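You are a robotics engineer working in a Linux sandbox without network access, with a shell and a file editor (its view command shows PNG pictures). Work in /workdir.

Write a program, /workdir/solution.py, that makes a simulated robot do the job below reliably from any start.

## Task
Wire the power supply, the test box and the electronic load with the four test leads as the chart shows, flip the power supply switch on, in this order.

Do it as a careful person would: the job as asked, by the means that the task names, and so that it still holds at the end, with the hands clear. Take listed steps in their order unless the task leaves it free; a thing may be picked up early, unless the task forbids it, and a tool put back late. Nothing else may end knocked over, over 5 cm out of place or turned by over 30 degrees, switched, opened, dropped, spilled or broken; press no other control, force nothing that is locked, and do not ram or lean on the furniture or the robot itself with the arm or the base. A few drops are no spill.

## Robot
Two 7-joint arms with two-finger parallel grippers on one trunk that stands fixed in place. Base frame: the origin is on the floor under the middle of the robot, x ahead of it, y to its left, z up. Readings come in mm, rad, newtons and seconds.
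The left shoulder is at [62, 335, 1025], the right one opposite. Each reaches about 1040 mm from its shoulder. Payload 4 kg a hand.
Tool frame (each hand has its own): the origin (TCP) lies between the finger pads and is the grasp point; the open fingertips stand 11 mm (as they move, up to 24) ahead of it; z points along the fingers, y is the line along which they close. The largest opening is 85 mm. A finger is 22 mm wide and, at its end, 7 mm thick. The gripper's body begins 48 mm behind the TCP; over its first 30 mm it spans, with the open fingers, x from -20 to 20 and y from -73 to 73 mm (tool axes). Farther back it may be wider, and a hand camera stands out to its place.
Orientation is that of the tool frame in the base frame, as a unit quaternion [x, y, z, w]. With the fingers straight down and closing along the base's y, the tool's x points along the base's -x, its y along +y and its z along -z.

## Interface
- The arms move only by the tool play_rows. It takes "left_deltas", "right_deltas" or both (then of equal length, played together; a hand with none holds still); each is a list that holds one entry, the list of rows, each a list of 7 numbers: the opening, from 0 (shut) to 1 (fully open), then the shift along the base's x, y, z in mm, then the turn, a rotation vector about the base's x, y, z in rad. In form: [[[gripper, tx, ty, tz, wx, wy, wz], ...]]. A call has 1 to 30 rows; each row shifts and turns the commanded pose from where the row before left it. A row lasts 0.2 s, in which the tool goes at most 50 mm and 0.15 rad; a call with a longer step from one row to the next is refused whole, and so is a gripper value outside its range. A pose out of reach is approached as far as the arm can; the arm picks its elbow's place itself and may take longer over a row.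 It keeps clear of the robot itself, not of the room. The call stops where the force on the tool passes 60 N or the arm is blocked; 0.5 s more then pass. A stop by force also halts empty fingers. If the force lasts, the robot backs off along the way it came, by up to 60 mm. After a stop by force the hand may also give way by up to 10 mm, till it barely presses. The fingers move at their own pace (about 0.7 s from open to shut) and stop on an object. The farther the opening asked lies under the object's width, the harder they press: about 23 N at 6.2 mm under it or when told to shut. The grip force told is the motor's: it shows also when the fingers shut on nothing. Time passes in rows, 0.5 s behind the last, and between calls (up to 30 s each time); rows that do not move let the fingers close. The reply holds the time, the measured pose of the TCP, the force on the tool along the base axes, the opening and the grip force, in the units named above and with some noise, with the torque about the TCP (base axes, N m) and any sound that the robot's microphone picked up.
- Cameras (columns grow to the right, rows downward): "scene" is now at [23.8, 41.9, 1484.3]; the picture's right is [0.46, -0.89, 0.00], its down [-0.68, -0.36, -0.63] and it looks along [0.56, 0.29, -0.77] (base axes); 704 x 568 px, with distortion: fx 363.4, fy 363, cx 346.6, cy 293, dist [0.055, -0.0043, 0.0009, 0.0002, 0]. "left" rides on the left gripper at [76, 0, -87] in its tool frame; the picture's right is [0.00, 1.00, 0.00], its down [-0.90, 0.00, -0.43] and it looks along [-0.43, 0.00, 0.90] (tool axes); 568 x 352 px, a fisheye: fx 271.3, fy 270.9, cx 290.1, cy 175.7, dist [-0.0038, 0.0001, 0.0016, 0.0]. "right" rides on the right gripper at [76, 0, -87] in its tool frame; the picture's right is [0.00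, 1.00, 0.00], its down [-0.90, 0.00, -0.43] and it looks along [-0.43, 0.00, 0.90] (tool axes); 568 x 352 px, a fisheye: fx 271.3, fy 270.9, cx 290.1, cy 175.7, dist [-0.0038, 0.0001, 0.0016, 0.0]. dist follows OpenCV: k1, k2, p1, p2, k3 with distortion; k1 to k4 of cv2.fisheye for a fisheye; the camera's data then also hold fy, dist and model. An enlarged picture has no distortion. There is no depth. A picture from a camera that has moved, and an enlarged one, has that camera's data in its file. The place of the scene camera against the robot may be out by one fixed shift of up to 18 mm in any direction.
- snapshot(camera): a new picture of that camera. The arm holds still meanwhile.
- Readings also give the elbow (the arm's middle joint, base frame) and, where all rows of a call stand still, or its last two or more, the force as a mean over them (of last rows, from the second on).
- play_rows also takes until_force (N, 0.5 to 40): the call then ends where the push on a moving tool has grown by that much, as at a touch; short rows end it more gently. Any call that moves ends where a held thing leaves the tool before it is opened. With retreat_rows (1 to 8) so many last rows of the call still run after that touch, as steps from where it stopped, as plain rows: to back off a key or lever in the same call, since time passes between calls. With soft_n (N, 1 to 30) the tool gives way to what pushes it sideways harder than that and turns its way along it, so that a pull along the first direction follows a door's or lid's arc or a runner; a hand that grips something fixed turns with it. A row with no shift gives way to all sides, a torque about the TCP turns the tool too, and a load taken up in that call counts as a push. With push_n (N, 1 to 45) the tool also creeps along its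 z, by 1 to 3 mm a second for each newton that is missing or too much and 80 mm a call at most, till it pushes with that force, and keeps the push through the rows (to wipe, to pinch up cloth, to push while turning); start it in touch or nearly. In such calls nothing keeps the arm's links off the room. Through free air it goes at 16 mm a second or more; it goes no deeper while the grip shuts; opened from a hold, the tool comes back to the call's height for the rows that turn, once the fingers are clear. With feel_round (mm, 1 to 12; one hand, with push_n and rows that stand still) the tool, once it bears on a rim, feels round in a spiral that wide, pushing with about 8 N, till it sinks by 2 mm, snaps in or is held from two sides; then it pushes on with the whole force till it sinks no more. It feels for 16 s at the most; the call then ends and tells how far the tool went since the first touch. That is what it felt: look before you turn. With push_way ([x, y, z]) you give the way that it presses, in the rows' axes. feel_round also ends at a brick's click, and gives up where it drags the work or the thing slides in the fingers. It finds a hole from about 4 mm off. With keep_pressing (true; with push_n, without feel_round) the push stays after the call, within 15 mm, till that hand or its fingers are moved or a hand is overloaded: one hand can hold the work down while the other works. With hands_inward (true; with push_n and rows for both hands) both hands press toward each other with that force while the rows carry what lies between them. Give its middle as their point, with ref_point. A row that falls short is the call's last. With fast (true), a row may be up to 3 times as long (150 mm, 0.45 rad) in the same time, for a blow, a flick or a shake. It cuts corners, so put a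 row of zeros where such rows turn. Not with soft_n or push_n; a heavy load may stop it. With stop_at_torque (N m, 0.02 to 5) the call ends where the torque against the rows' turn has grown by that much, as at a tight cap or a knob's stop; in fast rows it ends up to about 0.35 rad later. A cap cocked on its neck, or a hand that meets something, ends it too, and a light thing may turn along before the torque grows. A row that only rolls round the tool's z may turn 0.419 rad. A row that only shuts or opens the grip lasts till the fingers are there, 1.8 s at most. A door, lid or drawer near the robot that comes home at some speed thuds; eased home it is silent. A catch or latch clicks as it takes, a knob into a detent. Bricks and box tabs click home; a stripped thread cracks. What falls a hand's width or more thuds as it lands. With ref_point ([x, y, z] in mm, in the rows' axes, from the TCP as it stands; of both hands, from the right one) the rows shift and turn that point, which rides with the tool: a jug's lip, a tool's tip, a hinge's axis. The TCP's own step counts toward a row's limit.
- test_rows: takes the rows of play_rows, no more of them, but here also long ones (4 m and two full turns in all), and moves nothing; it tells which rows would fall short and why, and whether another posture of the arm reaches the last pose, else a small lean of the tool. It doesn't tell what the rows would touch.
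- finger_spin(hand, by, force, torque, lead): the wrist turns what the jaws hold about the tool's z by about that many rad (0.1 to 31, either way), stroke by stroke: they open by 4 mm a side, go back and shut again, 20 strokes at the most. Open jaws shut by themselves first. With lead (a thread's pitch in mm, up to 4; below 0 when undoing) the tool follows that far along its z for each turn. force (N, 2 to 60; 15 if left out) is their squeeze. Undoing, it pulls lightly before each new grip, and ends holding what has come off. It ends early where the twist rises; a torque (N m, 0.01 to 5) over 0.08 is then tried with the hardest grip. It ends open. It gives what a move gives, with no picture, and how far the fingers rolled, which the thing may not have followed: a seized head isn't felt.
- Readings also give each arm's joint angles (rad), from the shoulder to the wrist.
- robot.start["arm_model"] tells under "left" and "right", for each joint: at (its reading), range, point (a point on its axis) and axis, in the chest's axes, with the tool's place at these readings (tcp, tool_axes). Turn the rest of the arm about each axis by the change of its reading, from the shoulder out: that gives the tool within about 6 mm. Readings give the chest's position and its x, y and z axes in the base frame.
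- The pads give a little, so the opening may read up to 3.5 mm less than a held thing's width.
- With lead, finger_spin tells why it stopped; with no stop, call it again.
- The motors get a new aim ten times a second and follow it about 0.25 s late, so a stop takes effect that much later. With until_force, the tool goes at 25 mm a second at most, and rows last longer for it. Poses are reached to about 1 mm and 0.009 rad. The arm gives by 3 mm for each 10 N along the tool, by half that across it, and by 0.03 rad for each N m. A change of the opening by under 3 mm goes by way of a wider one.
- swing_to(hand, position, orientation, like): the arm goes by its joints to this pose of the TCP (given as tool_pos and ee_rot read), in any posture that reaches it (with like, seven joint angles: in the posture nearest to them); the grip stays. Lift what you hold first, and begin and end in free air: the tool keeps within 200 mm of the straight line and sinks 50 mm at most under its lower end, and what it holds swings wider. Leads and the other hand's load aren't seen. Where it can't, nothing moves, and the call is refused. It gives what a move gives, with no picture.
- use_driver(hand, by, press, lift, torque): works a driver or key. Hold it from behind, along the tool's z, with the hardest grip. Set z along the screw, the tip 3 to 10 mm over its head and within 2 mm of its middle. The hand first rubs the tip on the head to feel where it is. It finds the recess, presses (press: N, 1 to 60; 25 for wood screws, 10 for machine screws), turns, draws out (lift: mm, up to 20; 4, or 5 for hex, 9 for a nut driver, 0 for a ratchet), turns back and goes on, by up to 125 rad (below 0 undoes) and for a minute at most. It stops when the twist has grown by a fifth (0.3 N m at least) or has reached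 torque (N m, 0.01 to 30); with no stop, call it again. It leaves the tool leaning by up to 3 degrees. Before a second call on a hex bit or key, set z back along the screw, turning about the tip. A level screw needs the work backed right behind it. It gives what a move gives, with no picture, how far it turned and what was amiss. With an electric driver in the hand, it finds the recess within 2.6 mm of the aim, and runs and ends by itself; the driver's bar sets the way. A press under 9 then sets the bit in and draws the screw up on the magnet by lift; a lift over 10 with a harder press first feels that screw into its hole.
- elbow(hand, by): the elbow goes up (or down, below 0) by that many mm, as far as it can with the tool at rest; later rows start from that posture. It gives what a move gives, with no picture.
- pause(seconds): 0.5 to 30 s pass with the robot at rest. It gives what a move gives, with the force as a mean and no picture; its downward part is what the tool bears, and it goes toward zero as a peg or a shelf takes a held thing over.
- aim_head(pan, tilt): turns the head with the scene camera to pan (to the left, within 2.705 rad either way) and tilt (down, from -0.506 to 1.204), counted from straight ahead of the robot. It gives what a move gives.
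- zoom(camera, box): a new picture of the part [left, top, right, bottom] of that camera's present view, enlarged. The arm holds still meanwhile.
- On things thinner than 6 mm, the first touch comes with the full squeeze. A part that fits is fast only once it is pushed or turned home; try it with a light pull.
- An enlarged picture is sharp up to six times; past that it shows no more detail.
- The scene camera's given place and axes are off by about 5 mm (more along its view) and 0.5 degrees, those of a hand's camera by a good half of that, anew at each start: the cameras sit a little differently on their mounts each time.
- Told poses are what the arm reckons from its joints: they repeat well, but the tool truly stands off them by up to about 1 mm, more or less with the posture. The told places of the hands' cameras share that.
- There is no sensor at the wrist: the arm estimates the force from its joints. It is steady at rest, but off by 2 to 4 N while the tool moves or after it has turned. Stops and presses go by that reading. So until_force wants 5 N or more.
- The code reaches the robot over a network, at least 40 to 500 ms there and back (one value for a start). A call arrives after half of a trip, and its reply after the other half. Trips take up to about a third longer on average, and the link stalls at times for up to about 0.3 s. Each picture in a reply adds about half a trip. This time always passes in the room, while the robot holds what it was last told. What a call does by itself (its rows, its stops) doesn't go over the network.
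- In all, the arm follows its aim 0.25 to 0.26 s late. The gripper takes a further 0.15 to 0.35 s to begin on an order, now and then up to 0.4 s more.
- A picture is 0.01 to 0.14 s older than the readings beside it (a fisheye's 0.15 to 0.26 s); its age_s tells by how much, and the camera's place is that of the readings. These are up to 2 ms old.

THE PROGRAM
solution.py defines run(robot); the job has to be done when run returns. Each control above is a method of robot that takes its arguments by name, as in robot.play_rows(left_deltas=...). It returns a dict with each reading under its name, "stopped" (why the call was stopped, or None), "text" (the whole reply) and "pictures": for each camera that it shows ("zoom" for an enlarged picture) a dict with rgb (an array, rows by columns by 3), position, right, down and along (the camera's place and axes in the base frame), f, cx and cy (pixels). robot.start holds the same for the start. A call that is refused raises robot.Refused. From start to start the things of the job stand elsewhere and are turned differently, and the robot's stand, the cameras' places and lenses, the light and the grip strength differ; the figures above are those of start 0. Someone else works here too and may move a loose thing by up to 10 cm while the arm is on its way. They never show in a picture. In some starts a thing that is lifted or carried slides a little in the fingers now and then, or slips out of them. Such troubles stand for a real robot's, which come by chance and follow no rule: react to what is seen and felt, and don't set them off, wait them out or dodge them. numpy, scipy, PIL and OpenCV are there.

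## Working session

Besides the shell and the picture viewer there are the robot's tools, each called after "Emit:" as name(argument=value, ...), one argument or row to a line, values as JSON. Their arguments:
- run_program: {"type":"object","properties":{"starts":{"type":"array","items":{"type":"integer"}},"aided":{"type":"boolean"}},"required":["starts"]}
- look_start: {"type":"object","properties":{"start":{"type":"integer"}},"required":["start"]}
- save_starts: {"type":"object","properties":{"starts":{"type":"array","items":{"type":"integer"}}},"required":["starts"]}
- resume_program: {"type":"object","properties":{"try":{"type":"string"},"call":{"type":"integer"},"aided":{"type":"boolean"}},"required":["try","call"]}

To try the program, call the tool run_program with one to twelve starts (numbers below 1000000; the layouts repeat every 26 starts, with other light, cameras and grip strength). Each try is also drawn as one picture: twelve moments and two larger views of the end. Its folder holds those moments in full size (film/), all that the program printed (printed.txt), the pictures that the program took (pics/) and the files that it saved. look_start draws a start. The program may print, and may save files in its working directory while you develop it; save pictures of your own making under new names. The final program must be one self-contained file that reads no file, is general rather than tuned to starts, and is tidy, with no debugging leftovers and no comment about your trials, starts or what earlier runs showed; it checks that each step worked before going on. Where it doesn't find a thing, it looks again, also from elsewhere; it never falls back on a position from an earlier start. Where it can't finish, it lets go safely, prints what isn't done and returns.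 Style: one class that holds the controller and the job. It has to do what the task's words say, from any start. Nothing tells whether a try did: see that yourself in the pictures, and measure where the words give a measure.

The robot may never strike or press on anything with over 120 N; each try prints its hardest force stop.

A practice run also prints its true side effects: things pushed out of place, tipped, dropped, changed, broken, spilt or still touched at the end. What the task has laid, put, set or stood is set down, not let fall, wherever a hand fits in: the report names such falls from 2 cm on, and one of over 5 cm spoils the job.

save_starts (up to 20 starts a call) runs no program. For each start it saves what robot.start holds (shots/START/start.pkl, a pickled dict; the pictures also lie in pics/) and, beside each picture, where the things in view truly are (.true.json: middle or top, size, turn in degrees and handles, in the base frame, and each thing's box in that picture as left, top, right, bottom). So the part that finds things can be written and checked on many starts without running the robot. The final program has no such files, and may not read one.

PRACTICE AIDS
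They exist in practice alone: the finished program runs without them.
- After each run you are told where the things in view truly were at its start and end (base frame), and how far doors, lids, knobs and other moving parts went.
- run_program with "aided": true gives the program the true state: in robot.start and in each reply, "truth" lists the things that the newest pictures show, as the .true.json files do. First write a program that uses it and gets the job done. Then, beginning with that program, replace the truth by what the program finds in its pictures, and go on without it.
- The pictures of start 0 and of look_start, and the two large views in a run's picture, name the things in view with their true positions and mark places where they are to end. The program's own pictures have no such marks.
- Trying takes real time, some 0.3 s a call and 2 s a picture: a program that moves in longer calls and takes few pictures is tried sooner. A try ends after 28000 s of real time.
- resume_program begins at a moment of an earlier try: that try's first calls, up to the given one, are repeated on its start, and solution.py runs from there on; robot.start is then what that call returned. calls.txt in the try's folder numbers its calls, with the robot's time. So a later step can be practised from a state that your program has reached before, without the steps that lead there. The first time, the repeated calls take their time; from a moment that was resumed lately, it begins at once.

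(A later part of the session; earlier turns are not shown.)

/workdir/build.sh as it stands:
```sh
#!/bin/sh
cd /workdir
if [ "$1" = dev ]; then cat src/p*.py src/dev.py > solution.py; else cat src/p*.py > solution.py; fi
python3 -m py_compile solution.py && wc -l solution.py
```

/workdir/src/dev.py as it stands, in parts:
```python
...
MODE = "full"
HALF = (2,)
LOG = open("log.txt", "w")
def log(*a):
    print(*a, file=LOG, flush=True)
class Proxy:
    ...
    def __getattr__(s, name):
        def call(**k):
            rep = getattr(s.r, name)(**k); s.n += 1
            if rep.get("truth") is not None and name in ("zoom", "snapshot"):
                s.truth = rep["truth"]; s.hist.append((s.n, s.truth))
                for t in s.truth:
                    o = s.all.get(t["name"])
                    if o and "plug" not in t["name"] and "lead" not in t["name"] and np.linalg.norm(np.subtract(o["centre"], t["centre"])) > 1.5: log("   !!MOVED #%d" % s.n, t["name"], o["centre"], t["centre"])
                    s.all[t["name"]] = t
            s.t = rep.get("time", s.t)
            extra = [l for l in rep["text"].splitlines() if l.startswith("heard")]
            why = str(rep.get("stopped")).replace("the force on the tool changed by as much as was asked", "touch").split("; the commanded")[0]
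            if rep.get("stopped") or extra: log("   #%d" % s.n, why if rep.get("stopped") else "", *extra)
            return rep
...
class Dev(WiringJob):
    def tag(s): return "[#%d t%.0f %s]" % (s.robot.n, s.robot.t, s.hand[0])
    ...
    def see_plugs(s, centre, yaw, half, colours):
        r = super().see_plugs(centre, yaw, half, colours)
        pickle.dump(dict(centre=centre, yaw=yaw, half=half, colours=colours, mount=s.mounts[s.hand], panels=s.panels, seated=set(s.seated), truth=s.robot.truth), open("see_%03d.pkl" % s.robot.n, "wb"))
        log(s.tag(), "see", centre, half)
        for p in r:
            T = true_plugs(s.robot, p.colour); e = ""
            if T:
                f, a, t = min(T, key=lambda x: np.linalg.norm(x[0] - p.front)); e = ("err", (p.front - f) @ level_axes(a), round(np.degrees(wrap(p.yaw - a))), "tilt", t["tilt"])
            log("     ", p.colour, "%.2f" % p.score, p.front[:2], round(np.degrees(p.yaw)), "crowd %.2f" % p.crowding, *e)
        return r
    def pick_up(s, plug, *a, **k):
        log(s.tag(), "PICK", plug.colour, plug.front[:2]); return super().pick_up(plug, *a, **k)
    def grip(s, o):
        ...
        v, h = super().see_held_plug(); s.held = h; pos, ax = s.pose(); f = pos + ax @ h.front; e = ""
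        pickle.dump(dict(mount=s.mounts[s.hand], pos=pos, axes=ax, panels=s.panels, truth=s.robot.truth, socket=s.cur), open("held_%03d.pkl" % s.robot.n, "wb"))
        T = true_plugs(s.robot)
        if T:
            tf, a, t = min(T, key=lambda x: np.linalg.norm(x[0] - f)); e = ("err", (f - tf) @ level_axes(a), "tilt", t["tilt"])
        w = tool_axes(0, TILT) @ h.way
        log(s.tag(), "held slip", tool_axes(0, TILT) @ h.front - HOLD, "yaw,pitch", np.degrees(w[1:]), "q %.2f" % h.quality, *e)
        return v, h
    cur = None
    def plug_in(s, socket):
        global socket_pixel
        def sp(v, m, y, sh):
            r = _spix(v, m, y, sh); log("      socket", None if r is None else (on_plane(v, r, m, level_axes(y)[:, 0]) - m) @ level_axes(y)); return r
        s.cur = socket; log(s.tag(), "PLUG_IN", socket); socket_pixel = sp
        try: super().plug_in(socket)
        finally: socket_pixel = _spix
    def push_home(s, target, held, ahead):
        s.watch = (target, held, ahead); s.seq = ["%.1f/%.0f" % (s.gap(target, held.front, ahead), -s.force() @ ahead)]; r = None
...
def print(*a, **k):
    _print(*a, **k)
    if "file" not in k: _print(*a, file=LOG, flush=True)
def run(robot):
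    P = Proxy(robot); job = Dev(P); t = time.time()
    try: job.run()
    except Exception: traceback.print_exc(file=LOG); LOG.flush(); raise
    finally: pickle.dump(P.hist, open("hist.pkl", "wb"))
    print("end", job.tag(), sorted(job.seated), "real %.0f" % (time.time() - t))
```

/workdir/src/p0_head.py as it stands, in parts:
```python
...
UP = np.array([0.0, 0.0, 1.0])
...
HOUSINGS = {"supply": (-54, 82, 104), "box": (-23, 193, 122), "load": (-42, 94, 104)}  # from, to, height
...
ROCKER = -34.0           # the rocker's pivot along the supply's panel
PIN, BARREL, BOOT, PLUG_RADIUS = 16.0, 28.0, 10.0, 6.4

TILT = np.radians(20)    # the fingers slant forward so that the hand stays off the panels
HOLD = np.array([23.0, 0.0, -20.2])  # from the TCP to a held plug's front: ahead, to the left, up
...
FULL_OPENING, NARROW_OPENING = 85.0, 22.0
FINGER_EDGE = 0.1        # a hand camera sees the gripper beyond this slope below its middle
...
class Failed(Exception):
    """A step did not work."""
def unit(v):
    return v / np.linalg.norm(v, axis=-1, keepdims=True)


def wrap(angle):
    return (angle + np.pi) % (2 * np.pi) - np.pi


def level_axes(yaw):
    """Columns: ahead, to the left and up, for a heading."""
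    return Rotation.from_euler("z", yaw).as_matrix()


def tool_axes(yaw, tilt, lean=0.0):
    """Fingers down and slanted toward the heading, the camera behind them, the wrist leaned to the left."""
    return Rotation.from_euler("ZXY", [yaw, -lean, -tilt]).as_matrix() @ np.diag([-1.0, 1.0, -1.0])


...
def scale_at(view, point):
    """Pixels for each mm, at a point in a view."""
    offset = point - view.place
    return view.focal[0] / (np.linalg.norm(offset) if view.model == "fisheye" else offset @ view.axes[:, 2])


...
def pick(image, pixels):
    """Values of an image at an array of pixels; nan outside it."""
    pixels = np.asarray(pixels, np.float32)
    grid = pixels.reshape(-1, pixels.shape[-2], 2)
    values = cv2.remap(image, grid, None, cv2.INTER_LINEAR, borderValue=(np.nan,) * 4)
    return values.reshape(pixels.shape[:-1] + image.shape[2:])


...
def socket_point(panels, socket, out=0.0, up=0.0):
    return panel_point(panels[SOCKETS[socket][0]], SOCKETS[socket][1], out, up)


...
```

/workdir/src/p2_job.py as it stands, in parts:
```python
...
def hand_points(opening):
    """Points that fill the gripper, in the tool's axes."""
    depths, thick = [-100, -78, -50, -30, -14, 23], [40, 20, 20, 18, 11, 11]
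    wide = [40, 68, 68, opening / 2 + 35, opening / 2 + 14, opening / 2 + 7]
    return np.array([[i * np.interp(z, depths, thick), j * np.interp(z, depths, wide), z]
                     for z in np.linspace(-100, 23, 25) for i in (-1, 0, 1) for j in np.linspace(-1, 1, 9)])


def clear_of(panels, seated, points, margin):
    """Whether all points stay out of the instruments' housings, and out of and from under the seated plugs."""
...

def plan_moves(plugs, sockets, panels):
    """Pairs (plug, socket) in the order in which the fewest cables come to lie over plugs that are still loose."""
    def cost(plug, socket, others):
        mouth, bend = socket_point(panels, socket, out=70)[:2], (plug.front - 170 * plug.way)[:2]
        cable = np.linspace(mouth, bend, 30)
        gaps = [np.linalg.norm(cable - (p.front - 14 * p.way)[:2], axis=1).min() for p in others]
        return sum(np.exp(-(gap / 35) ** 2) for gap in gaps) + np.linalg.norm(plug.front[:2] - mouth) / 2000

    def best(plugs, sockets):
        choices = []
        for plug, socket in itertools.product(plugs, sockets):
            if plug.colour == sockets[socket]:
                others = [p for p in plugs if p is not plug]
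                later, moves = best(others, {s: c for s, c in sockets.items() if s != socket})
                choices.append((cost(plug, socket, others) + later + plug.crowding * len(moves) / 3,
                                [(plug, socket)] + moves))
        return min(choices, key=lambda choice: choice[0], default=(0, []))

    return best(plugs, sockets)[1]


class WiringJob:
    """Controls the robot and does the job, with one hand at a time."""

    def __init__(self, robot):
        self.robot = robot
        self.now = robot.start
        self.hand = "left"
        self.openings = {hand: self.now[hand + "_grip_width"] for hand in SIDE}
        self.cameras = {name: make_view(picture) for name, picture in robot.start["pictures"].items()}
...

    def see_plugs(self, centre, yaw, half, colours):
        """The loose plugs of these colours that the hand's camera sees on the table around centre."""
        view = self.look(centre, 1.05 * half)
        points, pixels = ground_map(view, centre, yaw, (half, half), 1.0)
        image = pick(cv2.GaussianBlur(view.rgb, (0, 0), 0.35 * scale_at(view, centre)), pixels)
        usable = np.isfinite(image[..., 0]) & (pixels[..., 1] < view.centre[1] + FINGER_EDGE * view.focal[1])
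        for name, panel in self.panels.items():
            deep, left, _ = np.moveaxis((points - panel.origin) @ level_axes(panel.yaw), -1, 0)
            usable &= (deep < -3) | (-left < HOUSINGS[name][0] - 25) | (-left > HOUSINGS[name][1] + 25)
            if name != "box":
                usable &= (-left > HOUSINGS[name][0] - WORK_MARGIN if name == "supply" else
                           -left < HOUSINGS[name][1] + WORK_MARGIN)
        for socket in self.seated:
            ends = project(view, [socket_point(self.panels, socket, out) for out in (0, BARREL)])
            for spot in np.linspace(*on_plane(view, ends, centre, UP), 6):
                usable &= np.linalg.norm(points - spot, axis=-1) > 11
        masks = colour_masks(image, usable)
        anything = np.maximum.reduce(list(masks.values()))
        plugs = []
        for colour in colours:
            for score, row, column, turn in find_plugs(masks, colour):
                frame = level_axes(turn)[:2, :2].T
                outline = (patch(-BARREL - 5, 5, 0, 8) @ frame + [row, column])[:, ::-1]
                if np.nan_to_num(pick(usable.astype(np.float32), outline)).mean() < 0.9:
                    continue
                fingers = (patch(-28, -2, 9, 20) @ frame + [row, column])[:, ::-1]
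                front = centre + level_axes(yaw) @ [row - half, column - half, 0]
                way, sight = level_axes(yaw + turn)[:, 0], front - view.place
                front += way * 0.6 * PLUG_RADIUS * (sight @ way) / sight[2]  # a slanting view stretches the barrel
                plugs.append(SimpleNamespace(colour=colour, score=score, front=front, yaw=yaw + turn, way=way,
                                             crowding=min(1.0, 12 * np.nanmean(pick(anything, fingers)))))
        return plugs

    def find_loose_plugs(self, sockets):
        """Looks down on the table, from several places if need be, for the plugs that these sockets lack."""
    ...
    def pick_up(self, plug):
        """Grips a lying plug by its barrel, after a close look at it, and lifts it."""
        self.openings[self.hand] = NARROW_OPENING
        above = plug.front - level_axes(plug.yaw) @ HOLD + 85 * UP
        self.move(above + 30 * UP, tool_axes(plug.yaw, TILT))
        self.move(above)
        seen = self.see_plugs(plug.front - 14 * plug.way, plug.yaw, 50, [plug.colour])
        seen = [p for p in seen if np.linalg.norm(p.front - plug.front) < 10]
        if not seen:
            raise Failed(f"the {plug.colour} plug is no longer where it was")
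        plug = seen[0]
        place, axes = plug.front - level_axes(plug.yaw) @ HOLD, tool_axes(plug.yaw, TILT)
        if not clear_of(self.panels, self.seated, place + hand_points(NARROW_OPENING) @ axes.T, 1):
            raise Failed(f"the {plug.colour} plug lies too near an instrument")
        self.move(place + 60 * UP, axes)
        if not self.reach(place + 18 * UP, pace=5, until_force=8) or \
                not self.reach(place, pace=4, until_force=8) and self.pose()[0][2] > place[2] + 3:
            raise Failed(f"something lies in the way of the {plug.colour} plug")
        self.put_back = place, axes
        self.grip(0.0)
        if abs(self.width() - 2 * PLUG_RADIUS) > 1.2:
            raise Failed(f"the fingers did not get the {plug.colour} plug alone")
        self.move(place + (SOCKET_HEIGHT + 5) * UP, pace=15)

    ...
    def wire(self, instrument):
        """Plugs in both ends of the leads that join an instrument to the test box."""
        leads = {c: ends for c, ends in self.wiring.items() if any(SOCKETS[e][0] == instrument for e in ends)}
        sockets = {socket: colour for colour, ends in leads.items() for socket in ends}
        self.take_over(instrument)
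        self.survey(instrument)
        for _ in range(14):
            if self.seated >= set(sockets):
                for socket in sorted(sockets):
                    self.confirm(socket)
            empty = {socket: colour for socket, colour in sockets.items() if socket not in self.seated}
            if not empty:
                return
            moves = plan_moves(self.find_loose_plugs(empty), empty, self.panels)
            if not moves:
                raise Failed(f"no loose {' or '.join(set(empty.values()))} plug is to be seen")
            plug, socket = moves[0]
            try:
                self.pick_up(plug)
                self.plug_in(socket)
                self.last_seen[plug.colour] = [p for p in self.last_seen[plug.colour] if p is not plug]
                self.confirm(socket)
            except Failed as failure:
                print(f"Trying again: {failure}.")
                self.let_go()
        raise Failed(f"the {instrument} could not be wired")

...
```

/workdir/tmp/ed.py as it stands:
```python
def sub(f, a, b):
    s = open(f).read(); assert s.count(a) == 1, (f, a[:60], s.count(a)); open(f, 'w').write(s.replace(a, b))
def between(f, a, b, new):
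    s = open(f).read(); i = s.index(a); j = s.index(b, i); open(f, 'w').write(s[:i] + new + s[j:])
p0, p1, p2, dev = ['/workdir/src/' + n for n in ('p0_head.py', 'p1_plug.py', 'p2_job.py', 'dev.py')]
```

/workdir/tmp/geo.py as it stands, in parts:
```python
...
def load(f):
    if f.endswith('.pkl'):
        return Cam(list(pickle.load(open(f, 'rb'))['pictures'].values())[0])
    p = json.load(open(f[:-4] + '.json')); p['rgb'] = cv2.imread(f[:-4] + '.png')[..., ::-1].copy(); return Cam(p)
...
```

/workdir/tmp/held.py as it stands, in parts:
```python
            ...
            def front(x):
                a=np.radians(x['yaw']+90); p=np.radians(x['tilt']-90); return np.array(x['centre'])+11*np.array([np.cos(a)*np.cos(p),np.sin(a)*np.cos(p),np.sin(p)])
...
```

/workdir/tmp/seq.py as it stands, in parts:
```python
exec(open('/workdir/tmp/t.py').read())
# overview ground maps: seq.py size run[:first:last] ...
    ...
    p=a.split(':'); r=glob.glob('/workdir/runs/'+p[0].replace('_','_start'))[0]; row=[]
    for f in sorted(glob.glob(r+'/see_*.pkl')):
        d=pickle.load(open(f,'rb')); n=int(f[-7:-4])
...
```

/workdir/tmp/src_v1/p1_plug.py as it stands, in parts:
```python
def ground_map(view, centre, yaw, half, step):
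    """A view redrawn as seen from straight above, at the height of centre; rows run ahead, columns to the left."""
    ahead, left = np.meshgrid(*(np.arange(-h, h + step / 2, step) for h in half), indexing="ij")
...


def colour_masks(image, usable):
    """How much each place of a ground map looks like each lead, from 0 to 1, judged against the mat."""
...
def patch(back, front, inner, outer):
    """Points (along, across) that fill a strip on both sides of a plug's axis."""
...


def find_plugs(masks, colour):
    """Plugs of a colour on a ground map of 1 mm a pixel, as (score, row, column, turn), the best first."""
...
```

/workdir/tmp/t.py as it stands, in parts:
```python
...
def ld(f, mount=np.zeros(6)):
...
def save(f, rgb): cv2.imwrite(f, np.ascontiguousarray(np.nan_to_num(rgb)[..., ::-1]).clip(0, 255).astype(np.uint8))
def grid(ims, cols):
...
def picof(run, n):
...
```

View /workdir/tmp/a.png

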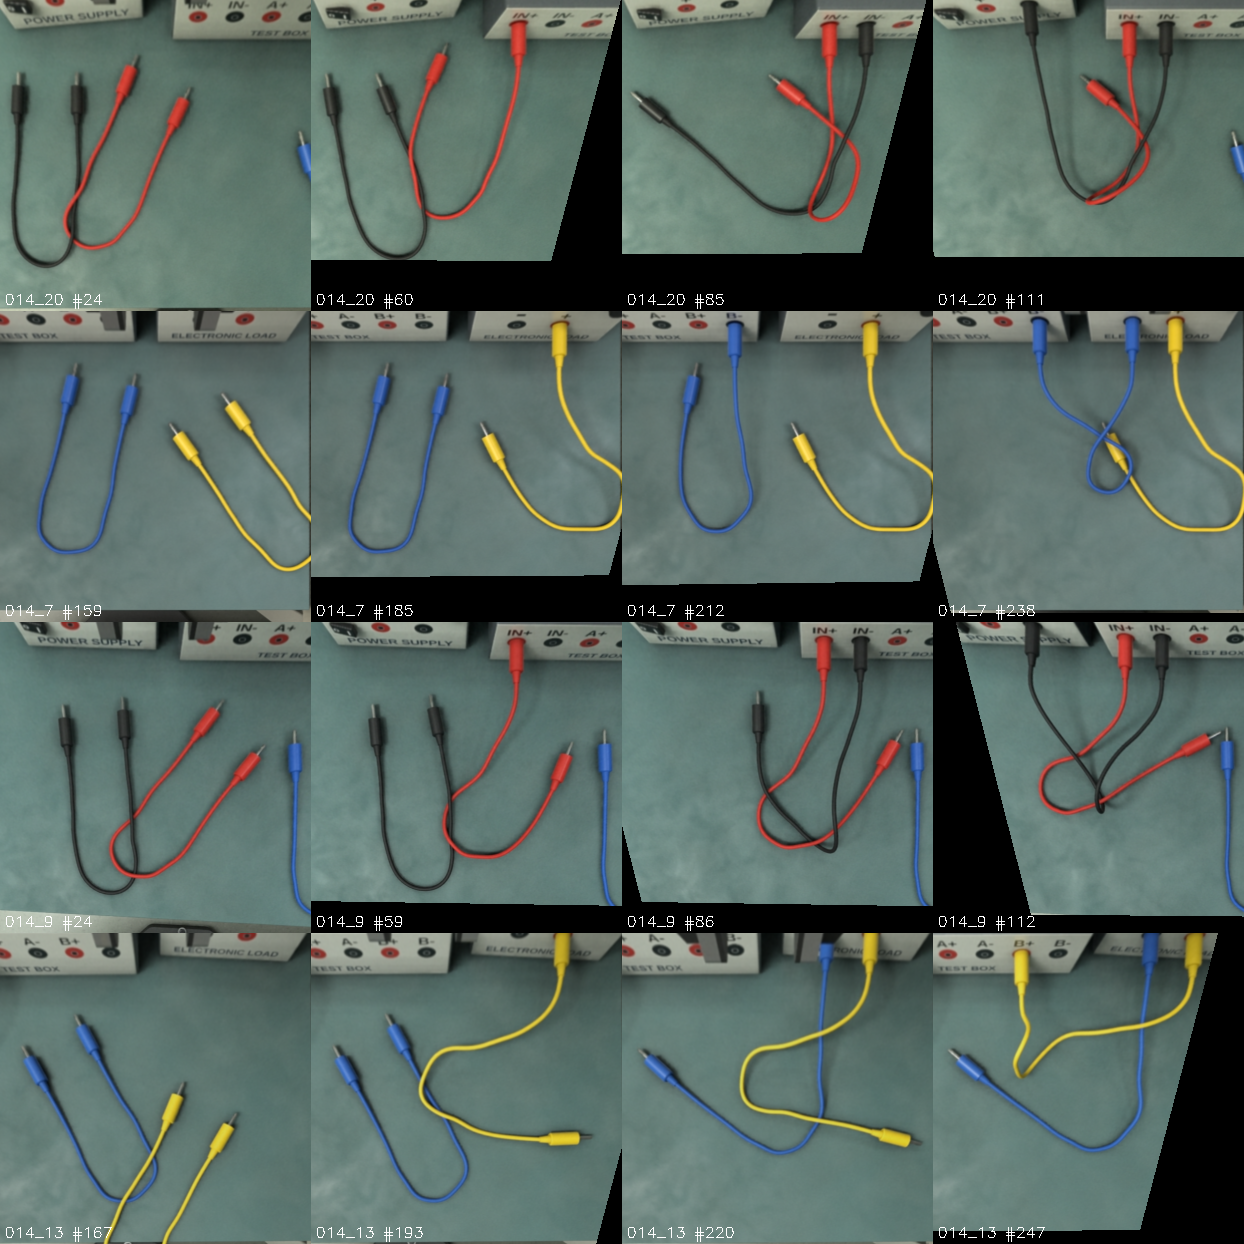

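```bash
cd /workdir && cat > tmp/crowd.py <<'E'
exec(open('/workdir/tmp/t.py').read())
# foreign cable length (mm) in zones around each seen plug, hover views
out=[]
for r in sorted(glob.glob('/workdir/runs/01[14]_*')):
    for f in sorted(glob.glob(r+'/see_*.pkl')):
        d=pickle.load(open(f,'rb')); n=int(f[-7:-4])
        if d['half']>100: continue
        v=ld(picof(r,n),d['mount']); c=d['centre']; h=50
        pts,px=ground_map(v,c,d['yaw'],(h,h),1.0); im=pick(cv2.GaussianBlur(v.rgb,(0,0),.35*scale_at(v,c)),px)
        us=np.isfinite(im[...,0])&(px[...,1]<v.centre[1]+FINGER_EDGE*v.focal[1])
        for name,panel in d['panels'].items():
            deep,left,_=np.moveaxis((pts-panel.origin)@level_axes(panel.yaw),-1,0); us&=(deep<-3)|(-left<HOUSINGS[name][0]-25)|(-left>HOUSINGS[name][1]+25)
        M=colour_masks(im,us); col=list(d['colours'])[0]; P=find_plugs(M,col)
        if not P: continue
        s,row,cl,t=min(P,key=lambda p:np.hypot(p[1]-64,p[2]-50)); fr=level_axes(t)[:2,:2].T
        a,b=np.meshgrid(np.arange(-32,18.),np.arange(-20,20.5)); g=(np.stack([a,b],-1)@fr+[row,cl])[...,::-1]
        res={}
        for k,m in M.items():
            m=cv2.morphologyEx((m>0.7).astype(np.uint8),cv2.MORPH_OPEN,np.ones((3,3),np.uint8)).astype(np.float32)
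            z=np.nan_to_num(pick(m,g))
            if k==col: z=z*(np.abs(b)>9)
            res[k]=(z[np.abs(b)<=11].sum()/4,z[(np.abs(b)>11)&(a<0)].sum()/4)
        tot=np.sum(list(res.values()),0)
        if tot.sum()>1.5:
            print(r[-11:],n,col,{k:np.round(x).tolist() for k,x in res.items() if sum(x)>0.5})
            o=cv2.resize(np.nan_to_num(im)[::-1,::-1]*110/np.median(im[us]),None,fx=1.6,fy=1.6); cv2.putText(o,r[-11:].replace('start','')+' %d'%n,(2,12),0,0.4,(255,255,255)); out.append(o)
save('/workdir/tmp/a.png',grid(out[:32],8))
E
python3 tmp/crowd.py
```

```text
014_start20 114 red {'red': [0.0, 16.0]}
014_start20 121 red {'red': [0.0, 16.0]}
014_start20 128 red {'red': [0.0, 17.0]}
014_start20 135 red {'red': [0.0, 17.0]}
014_start20 142 red {'red': [0.0, 16.0]}
014_start20 149 red {'red': [0.0, 17.0]}
014_start20 156 red {'red': [0.0, 16.0]}
014_start20 163 red {'red': [0.0, 17.0]}
014_start20 170 red {'red': [0.0, 17.0]}
014_start20 177 red {'red': [0.0, 18.0]}
014_start20 184 red {'red': [0.0, 17.0]}
/014_start7 241 yellow {'blue': [59.0, 0.0]}
/014_start9 115 red {'blue': [3.0, 0.0]}
```

View /workdir/tmp/a.png

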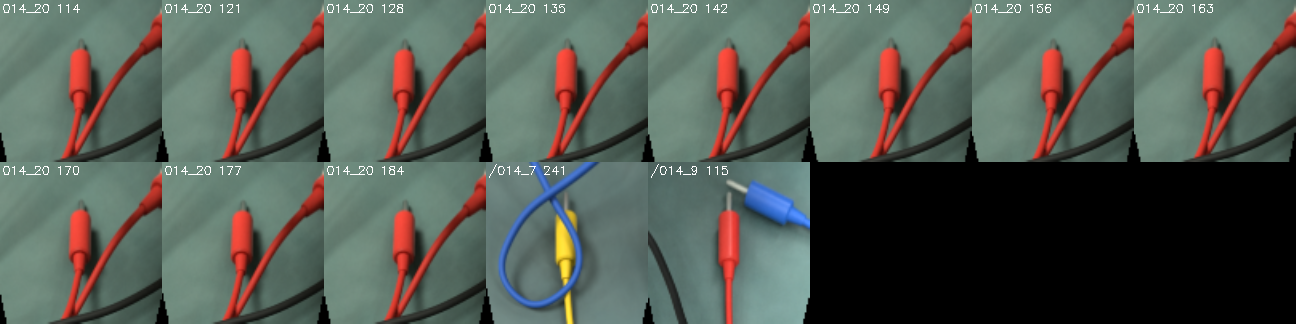

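```bash
cd /workdir && python3 - <<'E'
exec(open('/workdir/tmp/ed.py').read())
between(p2, 'def plan_moves(', 'class WiringJob', '''def cable_course(sockets, loose, bend, panels):
    """Points along a lead, as it should come to lie with plugs in these sockets and its bend drawn from its place."""
    mouths = [socket_point(panels, socket, out=65) for socket in sockets]
    if loose:
        bend = mouths[0] + (bend - mouths[0]) * min(1.0, 150 / np.linalg.norm(bend - mouths[0]))
        corners = [bend, loose[0].front - (BARREL + BOOT) * loose[0].way]
    else:
        across, middle = mouths[1] - mouths[0], np.mean(mouths, 0)
        back = unit(unit(bend - middle) + unit(mouths[0] - socket_point(panels, sockets[0])))
        bend = middle + back * np.sqrt(max(140 ** 2 - across @ across / 4, 0))
        corners = [bend - 20 * unit(across), bend + 20 * unit(across), mouths[1], socket_point(panels, sockets[1])]
    corners = np.array([socket_point(panels, sockets[0]), mouths[0], *corners])
    return np.linspace(corners[:-1], corners[1:], 20).reshape(-1, 3)


def plan_moves(plugs, wiring, seated, panels):
    """Pairs (plug, socket) that leave each lead untwisted, in the order in which the fewest plugs get covered."""
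    moves, bends = [], {}
    for colour in {plug.colour for plug in plugs}:
        loose = [plug for plug in plugs if plug.colour == colour]
        way = unit(sum(plug.way for plug in loose) + 0.5 * level_axes(panels["box"].yaw)[:, 0])
        loose.sort(key=lambda plug: plug.front @ np.cross(way, UP))
        moves += zip(loose, [socket for socket in wiring[colour] if socket not in seated])
        bends[colour] = np.mean([plug.front - 190 * plug.way for plug in loose], 0)

    def cost(order):
        total, courses = 0.0, {}
        for number, (plug, socket) in enumerate(order):
            gaps = [np.linalg.norm((course - plug.front + 8 * plug.way)[:, :2], axis=1).min()
                    for colour, course in courses.items() if colour != plug.colour]
            total += sum(np.exp(-(gap / 32) ** 2) for gap in gaps) + plug.awkward * (1 - 0.1 * number)
            total += sum(min(1.0, length / 10) for colour, length in plug.clutter.items() if colour not in courses)
            loose = [p for p, _ in order[number + 1:] if p.colour == plug.colour]
            done = [s for s in wiring[plug.colour] if s in seated or s in [s for _, s in order[:number + 1]]]
            if len(done) + len(loose) == 2:
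                courses[plug.colour] = cable_course(done, loose, bends[plug.colour], panels)
            total += np.linalg.norm(plug.front - socket_point(panels, socket)) * (len(order) - number) / 20000
        return total

    return min(itertools.permutations(moves), key=cost)


''')
sub(p2, '''        anything = np.maximum.reduce(list(masks.values()))
''', '''        solid = {colour: cv2.morphologyEx((mask > 0.7).astype(np.float32), cv2.MORPH_OPEN, np.ones((3, 3)))
                 for colour, mask in masks.items()}
        along, across = np.meshgrid(np.arange(-BARREL - 4, PIN + 2), np.arange(-20, 21))
''')
sub(p2, '''                fingers = (patch(-28, -2, 9, 20) @ frame + [row, column])[:, ::-1]
''', '''                zone = (np.dstack([along, across]) @ frame + [row, column])[..., ::-1]
                clutter = {c: np.nansum(pick(mask, zone) * ((along < 0) | (abs(across) < 9))
                                        * ((c != colour) | (abs(across) > 9))) / CABLE for c, mask in solid.items()}
''')
sub(p2, '''                                             crowding=min(1.0, 12 * np.nanmean(pick(anything, fingers)))))''',
 '''                                             clutter=clutter))
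                plugs[-1].awkward = not self.can_grip(plugs[-1])''')
sub(p2, '''    def see_plugs(self''', '''    def can_grip(self, plug):
        """Whether the hand can be turned to a plug and finds room round its barrel."""
        points = plug.front - level_axes(plug.yaw) @ HOLD + hand_points(NARROW_OPENING) @ tool_axes(plug.yaw, TILT).T
        return abs(wrap(plug.yaw - self.heading)) < 1.75 and clear_of(self.panels, self.seated, points, 0)

    def see_plugs(self''')
sub(p2, '''        if not clear_of(self.panels, self.seated, place + hand_points(NARROW_OPENING) @ axes.T, 1):
            raise Failed(f"the {plug.colour} plug lies too near an instrument")
''', '''        if plug.awkward or sum(plug.clutter.values()) > 8:
            raise Failed(f"the {plug.colour} plug does not lie free")
''')
sub(p2, 'plan_moves(self.find_loose_plugs(empty), empty, self.panels)', 'plan_moves(self.find_loose_plugs(empty), self.wiring, self.seated, self.panels)')
sub(p0, 'PIN, BARREL, BOOT, PLUG_RADIUS = 16.0, 28.0, 10.0, 6.4', 'PIN, BARREL, BOOT, PLUG_RADIUS, CABLE = 16.0, 28.0, 10.0, 6.4, 4.0')
sub(dev, '''"crowd %.2f" % p.crowding''', '''{c: round(x) for c, x in p.clutter.items() if x > 0.5}, "AWK" * p.awkward''')
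sub(dev, '''if o and "plug" not in''', '''if o and "screw" not in t["name"] and "plug" not in''')
sub(dev, 'HALF = (2,)', 'HALF = ()')
sub(dev, '''log(s.tag(), "PICK", plug.colour, plug.front[:2]); return''', '''s.picks += 1
        if s.picks > 12: raise RuntimeError("enough")
        log(s.tag(), "PICK", plug.colour, plug.front[:2]); return''')
sub(dev, '''    cur = None
''', '''    cur = None; picks = 0
''')
sub(dev, '''    except Exception: traceback.print_exc(file=LOG); LOG.flush(); raise''', '''    except Exception: traceback.print_exc(file=LOG); LOG.flush(); print("CRASH", traceback.format_exc()[-150:])''')
E
cat > tmp/plan.py <<'E'
exec(open('/workdir/tmp/t.py').read())
W={'red': [0, 2], 'black': [1, 3], 'yellow': [6, 9], 'blue': [7, 8]}
for r in sorted(glob.glob('/workdir/runs/01[124]_*')):
    seen=set()
    for f in sorted(glob.glob(r+'/see_*.pkl')):
        d=pickle.load(open(f,'rb')); key=tuple(sorted(d['colours']))
        if d['half']<100 or len(key)<2 or key in seen: continue
        seen.add(key); P=[]
        for t in d['truth']:
            if t['name'].endswith(' plug') and t['name'].split()[0] in key and t['centre'][2]<760:
                a=np.radians(t['yaw']+90); w=level_axes(a)[:,0]; P.append(SimpleNamespace(colour=t['name'].split()[0],front=np.array(t['centre'])+11*w,way=w,yaw=a,clutter={},awkward=0))
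        if len(P)==4:
            t0=time.time(); o=plan_moves(P,W,set(),d['panels']); print(r[-11:],key[0],[s for p,s in o],'%.2f'%(time.time()-t0))
E
python3 tmp/plan.py; ./build.sh dev
```

```text
011_start14 black [2, 1, 3, 0] 0.01
/011_start3 black [2, 1, 3, 0] 0.01
/011_start5 black [1, 2, 0, 3] 0.01
/011_start5 blue [9, 7, 8, 6] 0.01
/012_start0 black [1, 2, 0, 3] 0.01
/012_start1 black [1, 2, 3, 0] 0.01
012_start12 black [1, 2, 0, 3] 0.01
012_start13 black [2, 1, 3, 0] 0.01
012_start14 black [2, 1, 3, 0] 0.01
/012_start2 black [2, 1, 3, 0] 0.01
012_start20 black [2, 3, 0, 1] 0.01
012_start22 black [1, 2, 0, 3] 0.01
/012_start4 black [1, 0, 3, 2] 0.01
/012_start7 black [2, 1, 0, 3] 0.01
/012_start7 blue [7, 9, 6, 8] 0.01
/012_start8 black [2, 1, 0, 3] 0.01
/012_start9 black [1, 2, 0, 3] 0.01
/014_start0 black [1, 2, 0, 3] 0.01
/014_start0 blue [9, 6, 7, 8] 0.01
014_start13 black [2, 1, 3, 0] 0.01
014_start13 blue [7, 9, 8, 6] 0.01
014_start20 black [2, 3, 0, 1] 0.01
/014_start7 black [2, 1, 0, 3] 0.01
/014_start7 blue [7, 9, 6, 8] 0.01
/014_start8 black [2, 1, 0, 3] 0.01
/014_start8 blue [9, 7, 8, 6] 0.01
/014_start9 black [1, 2, 0, 3] 0.01
/014_start9 blue [7, 9, 8, 6] 0.01
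1180 solution.py
```

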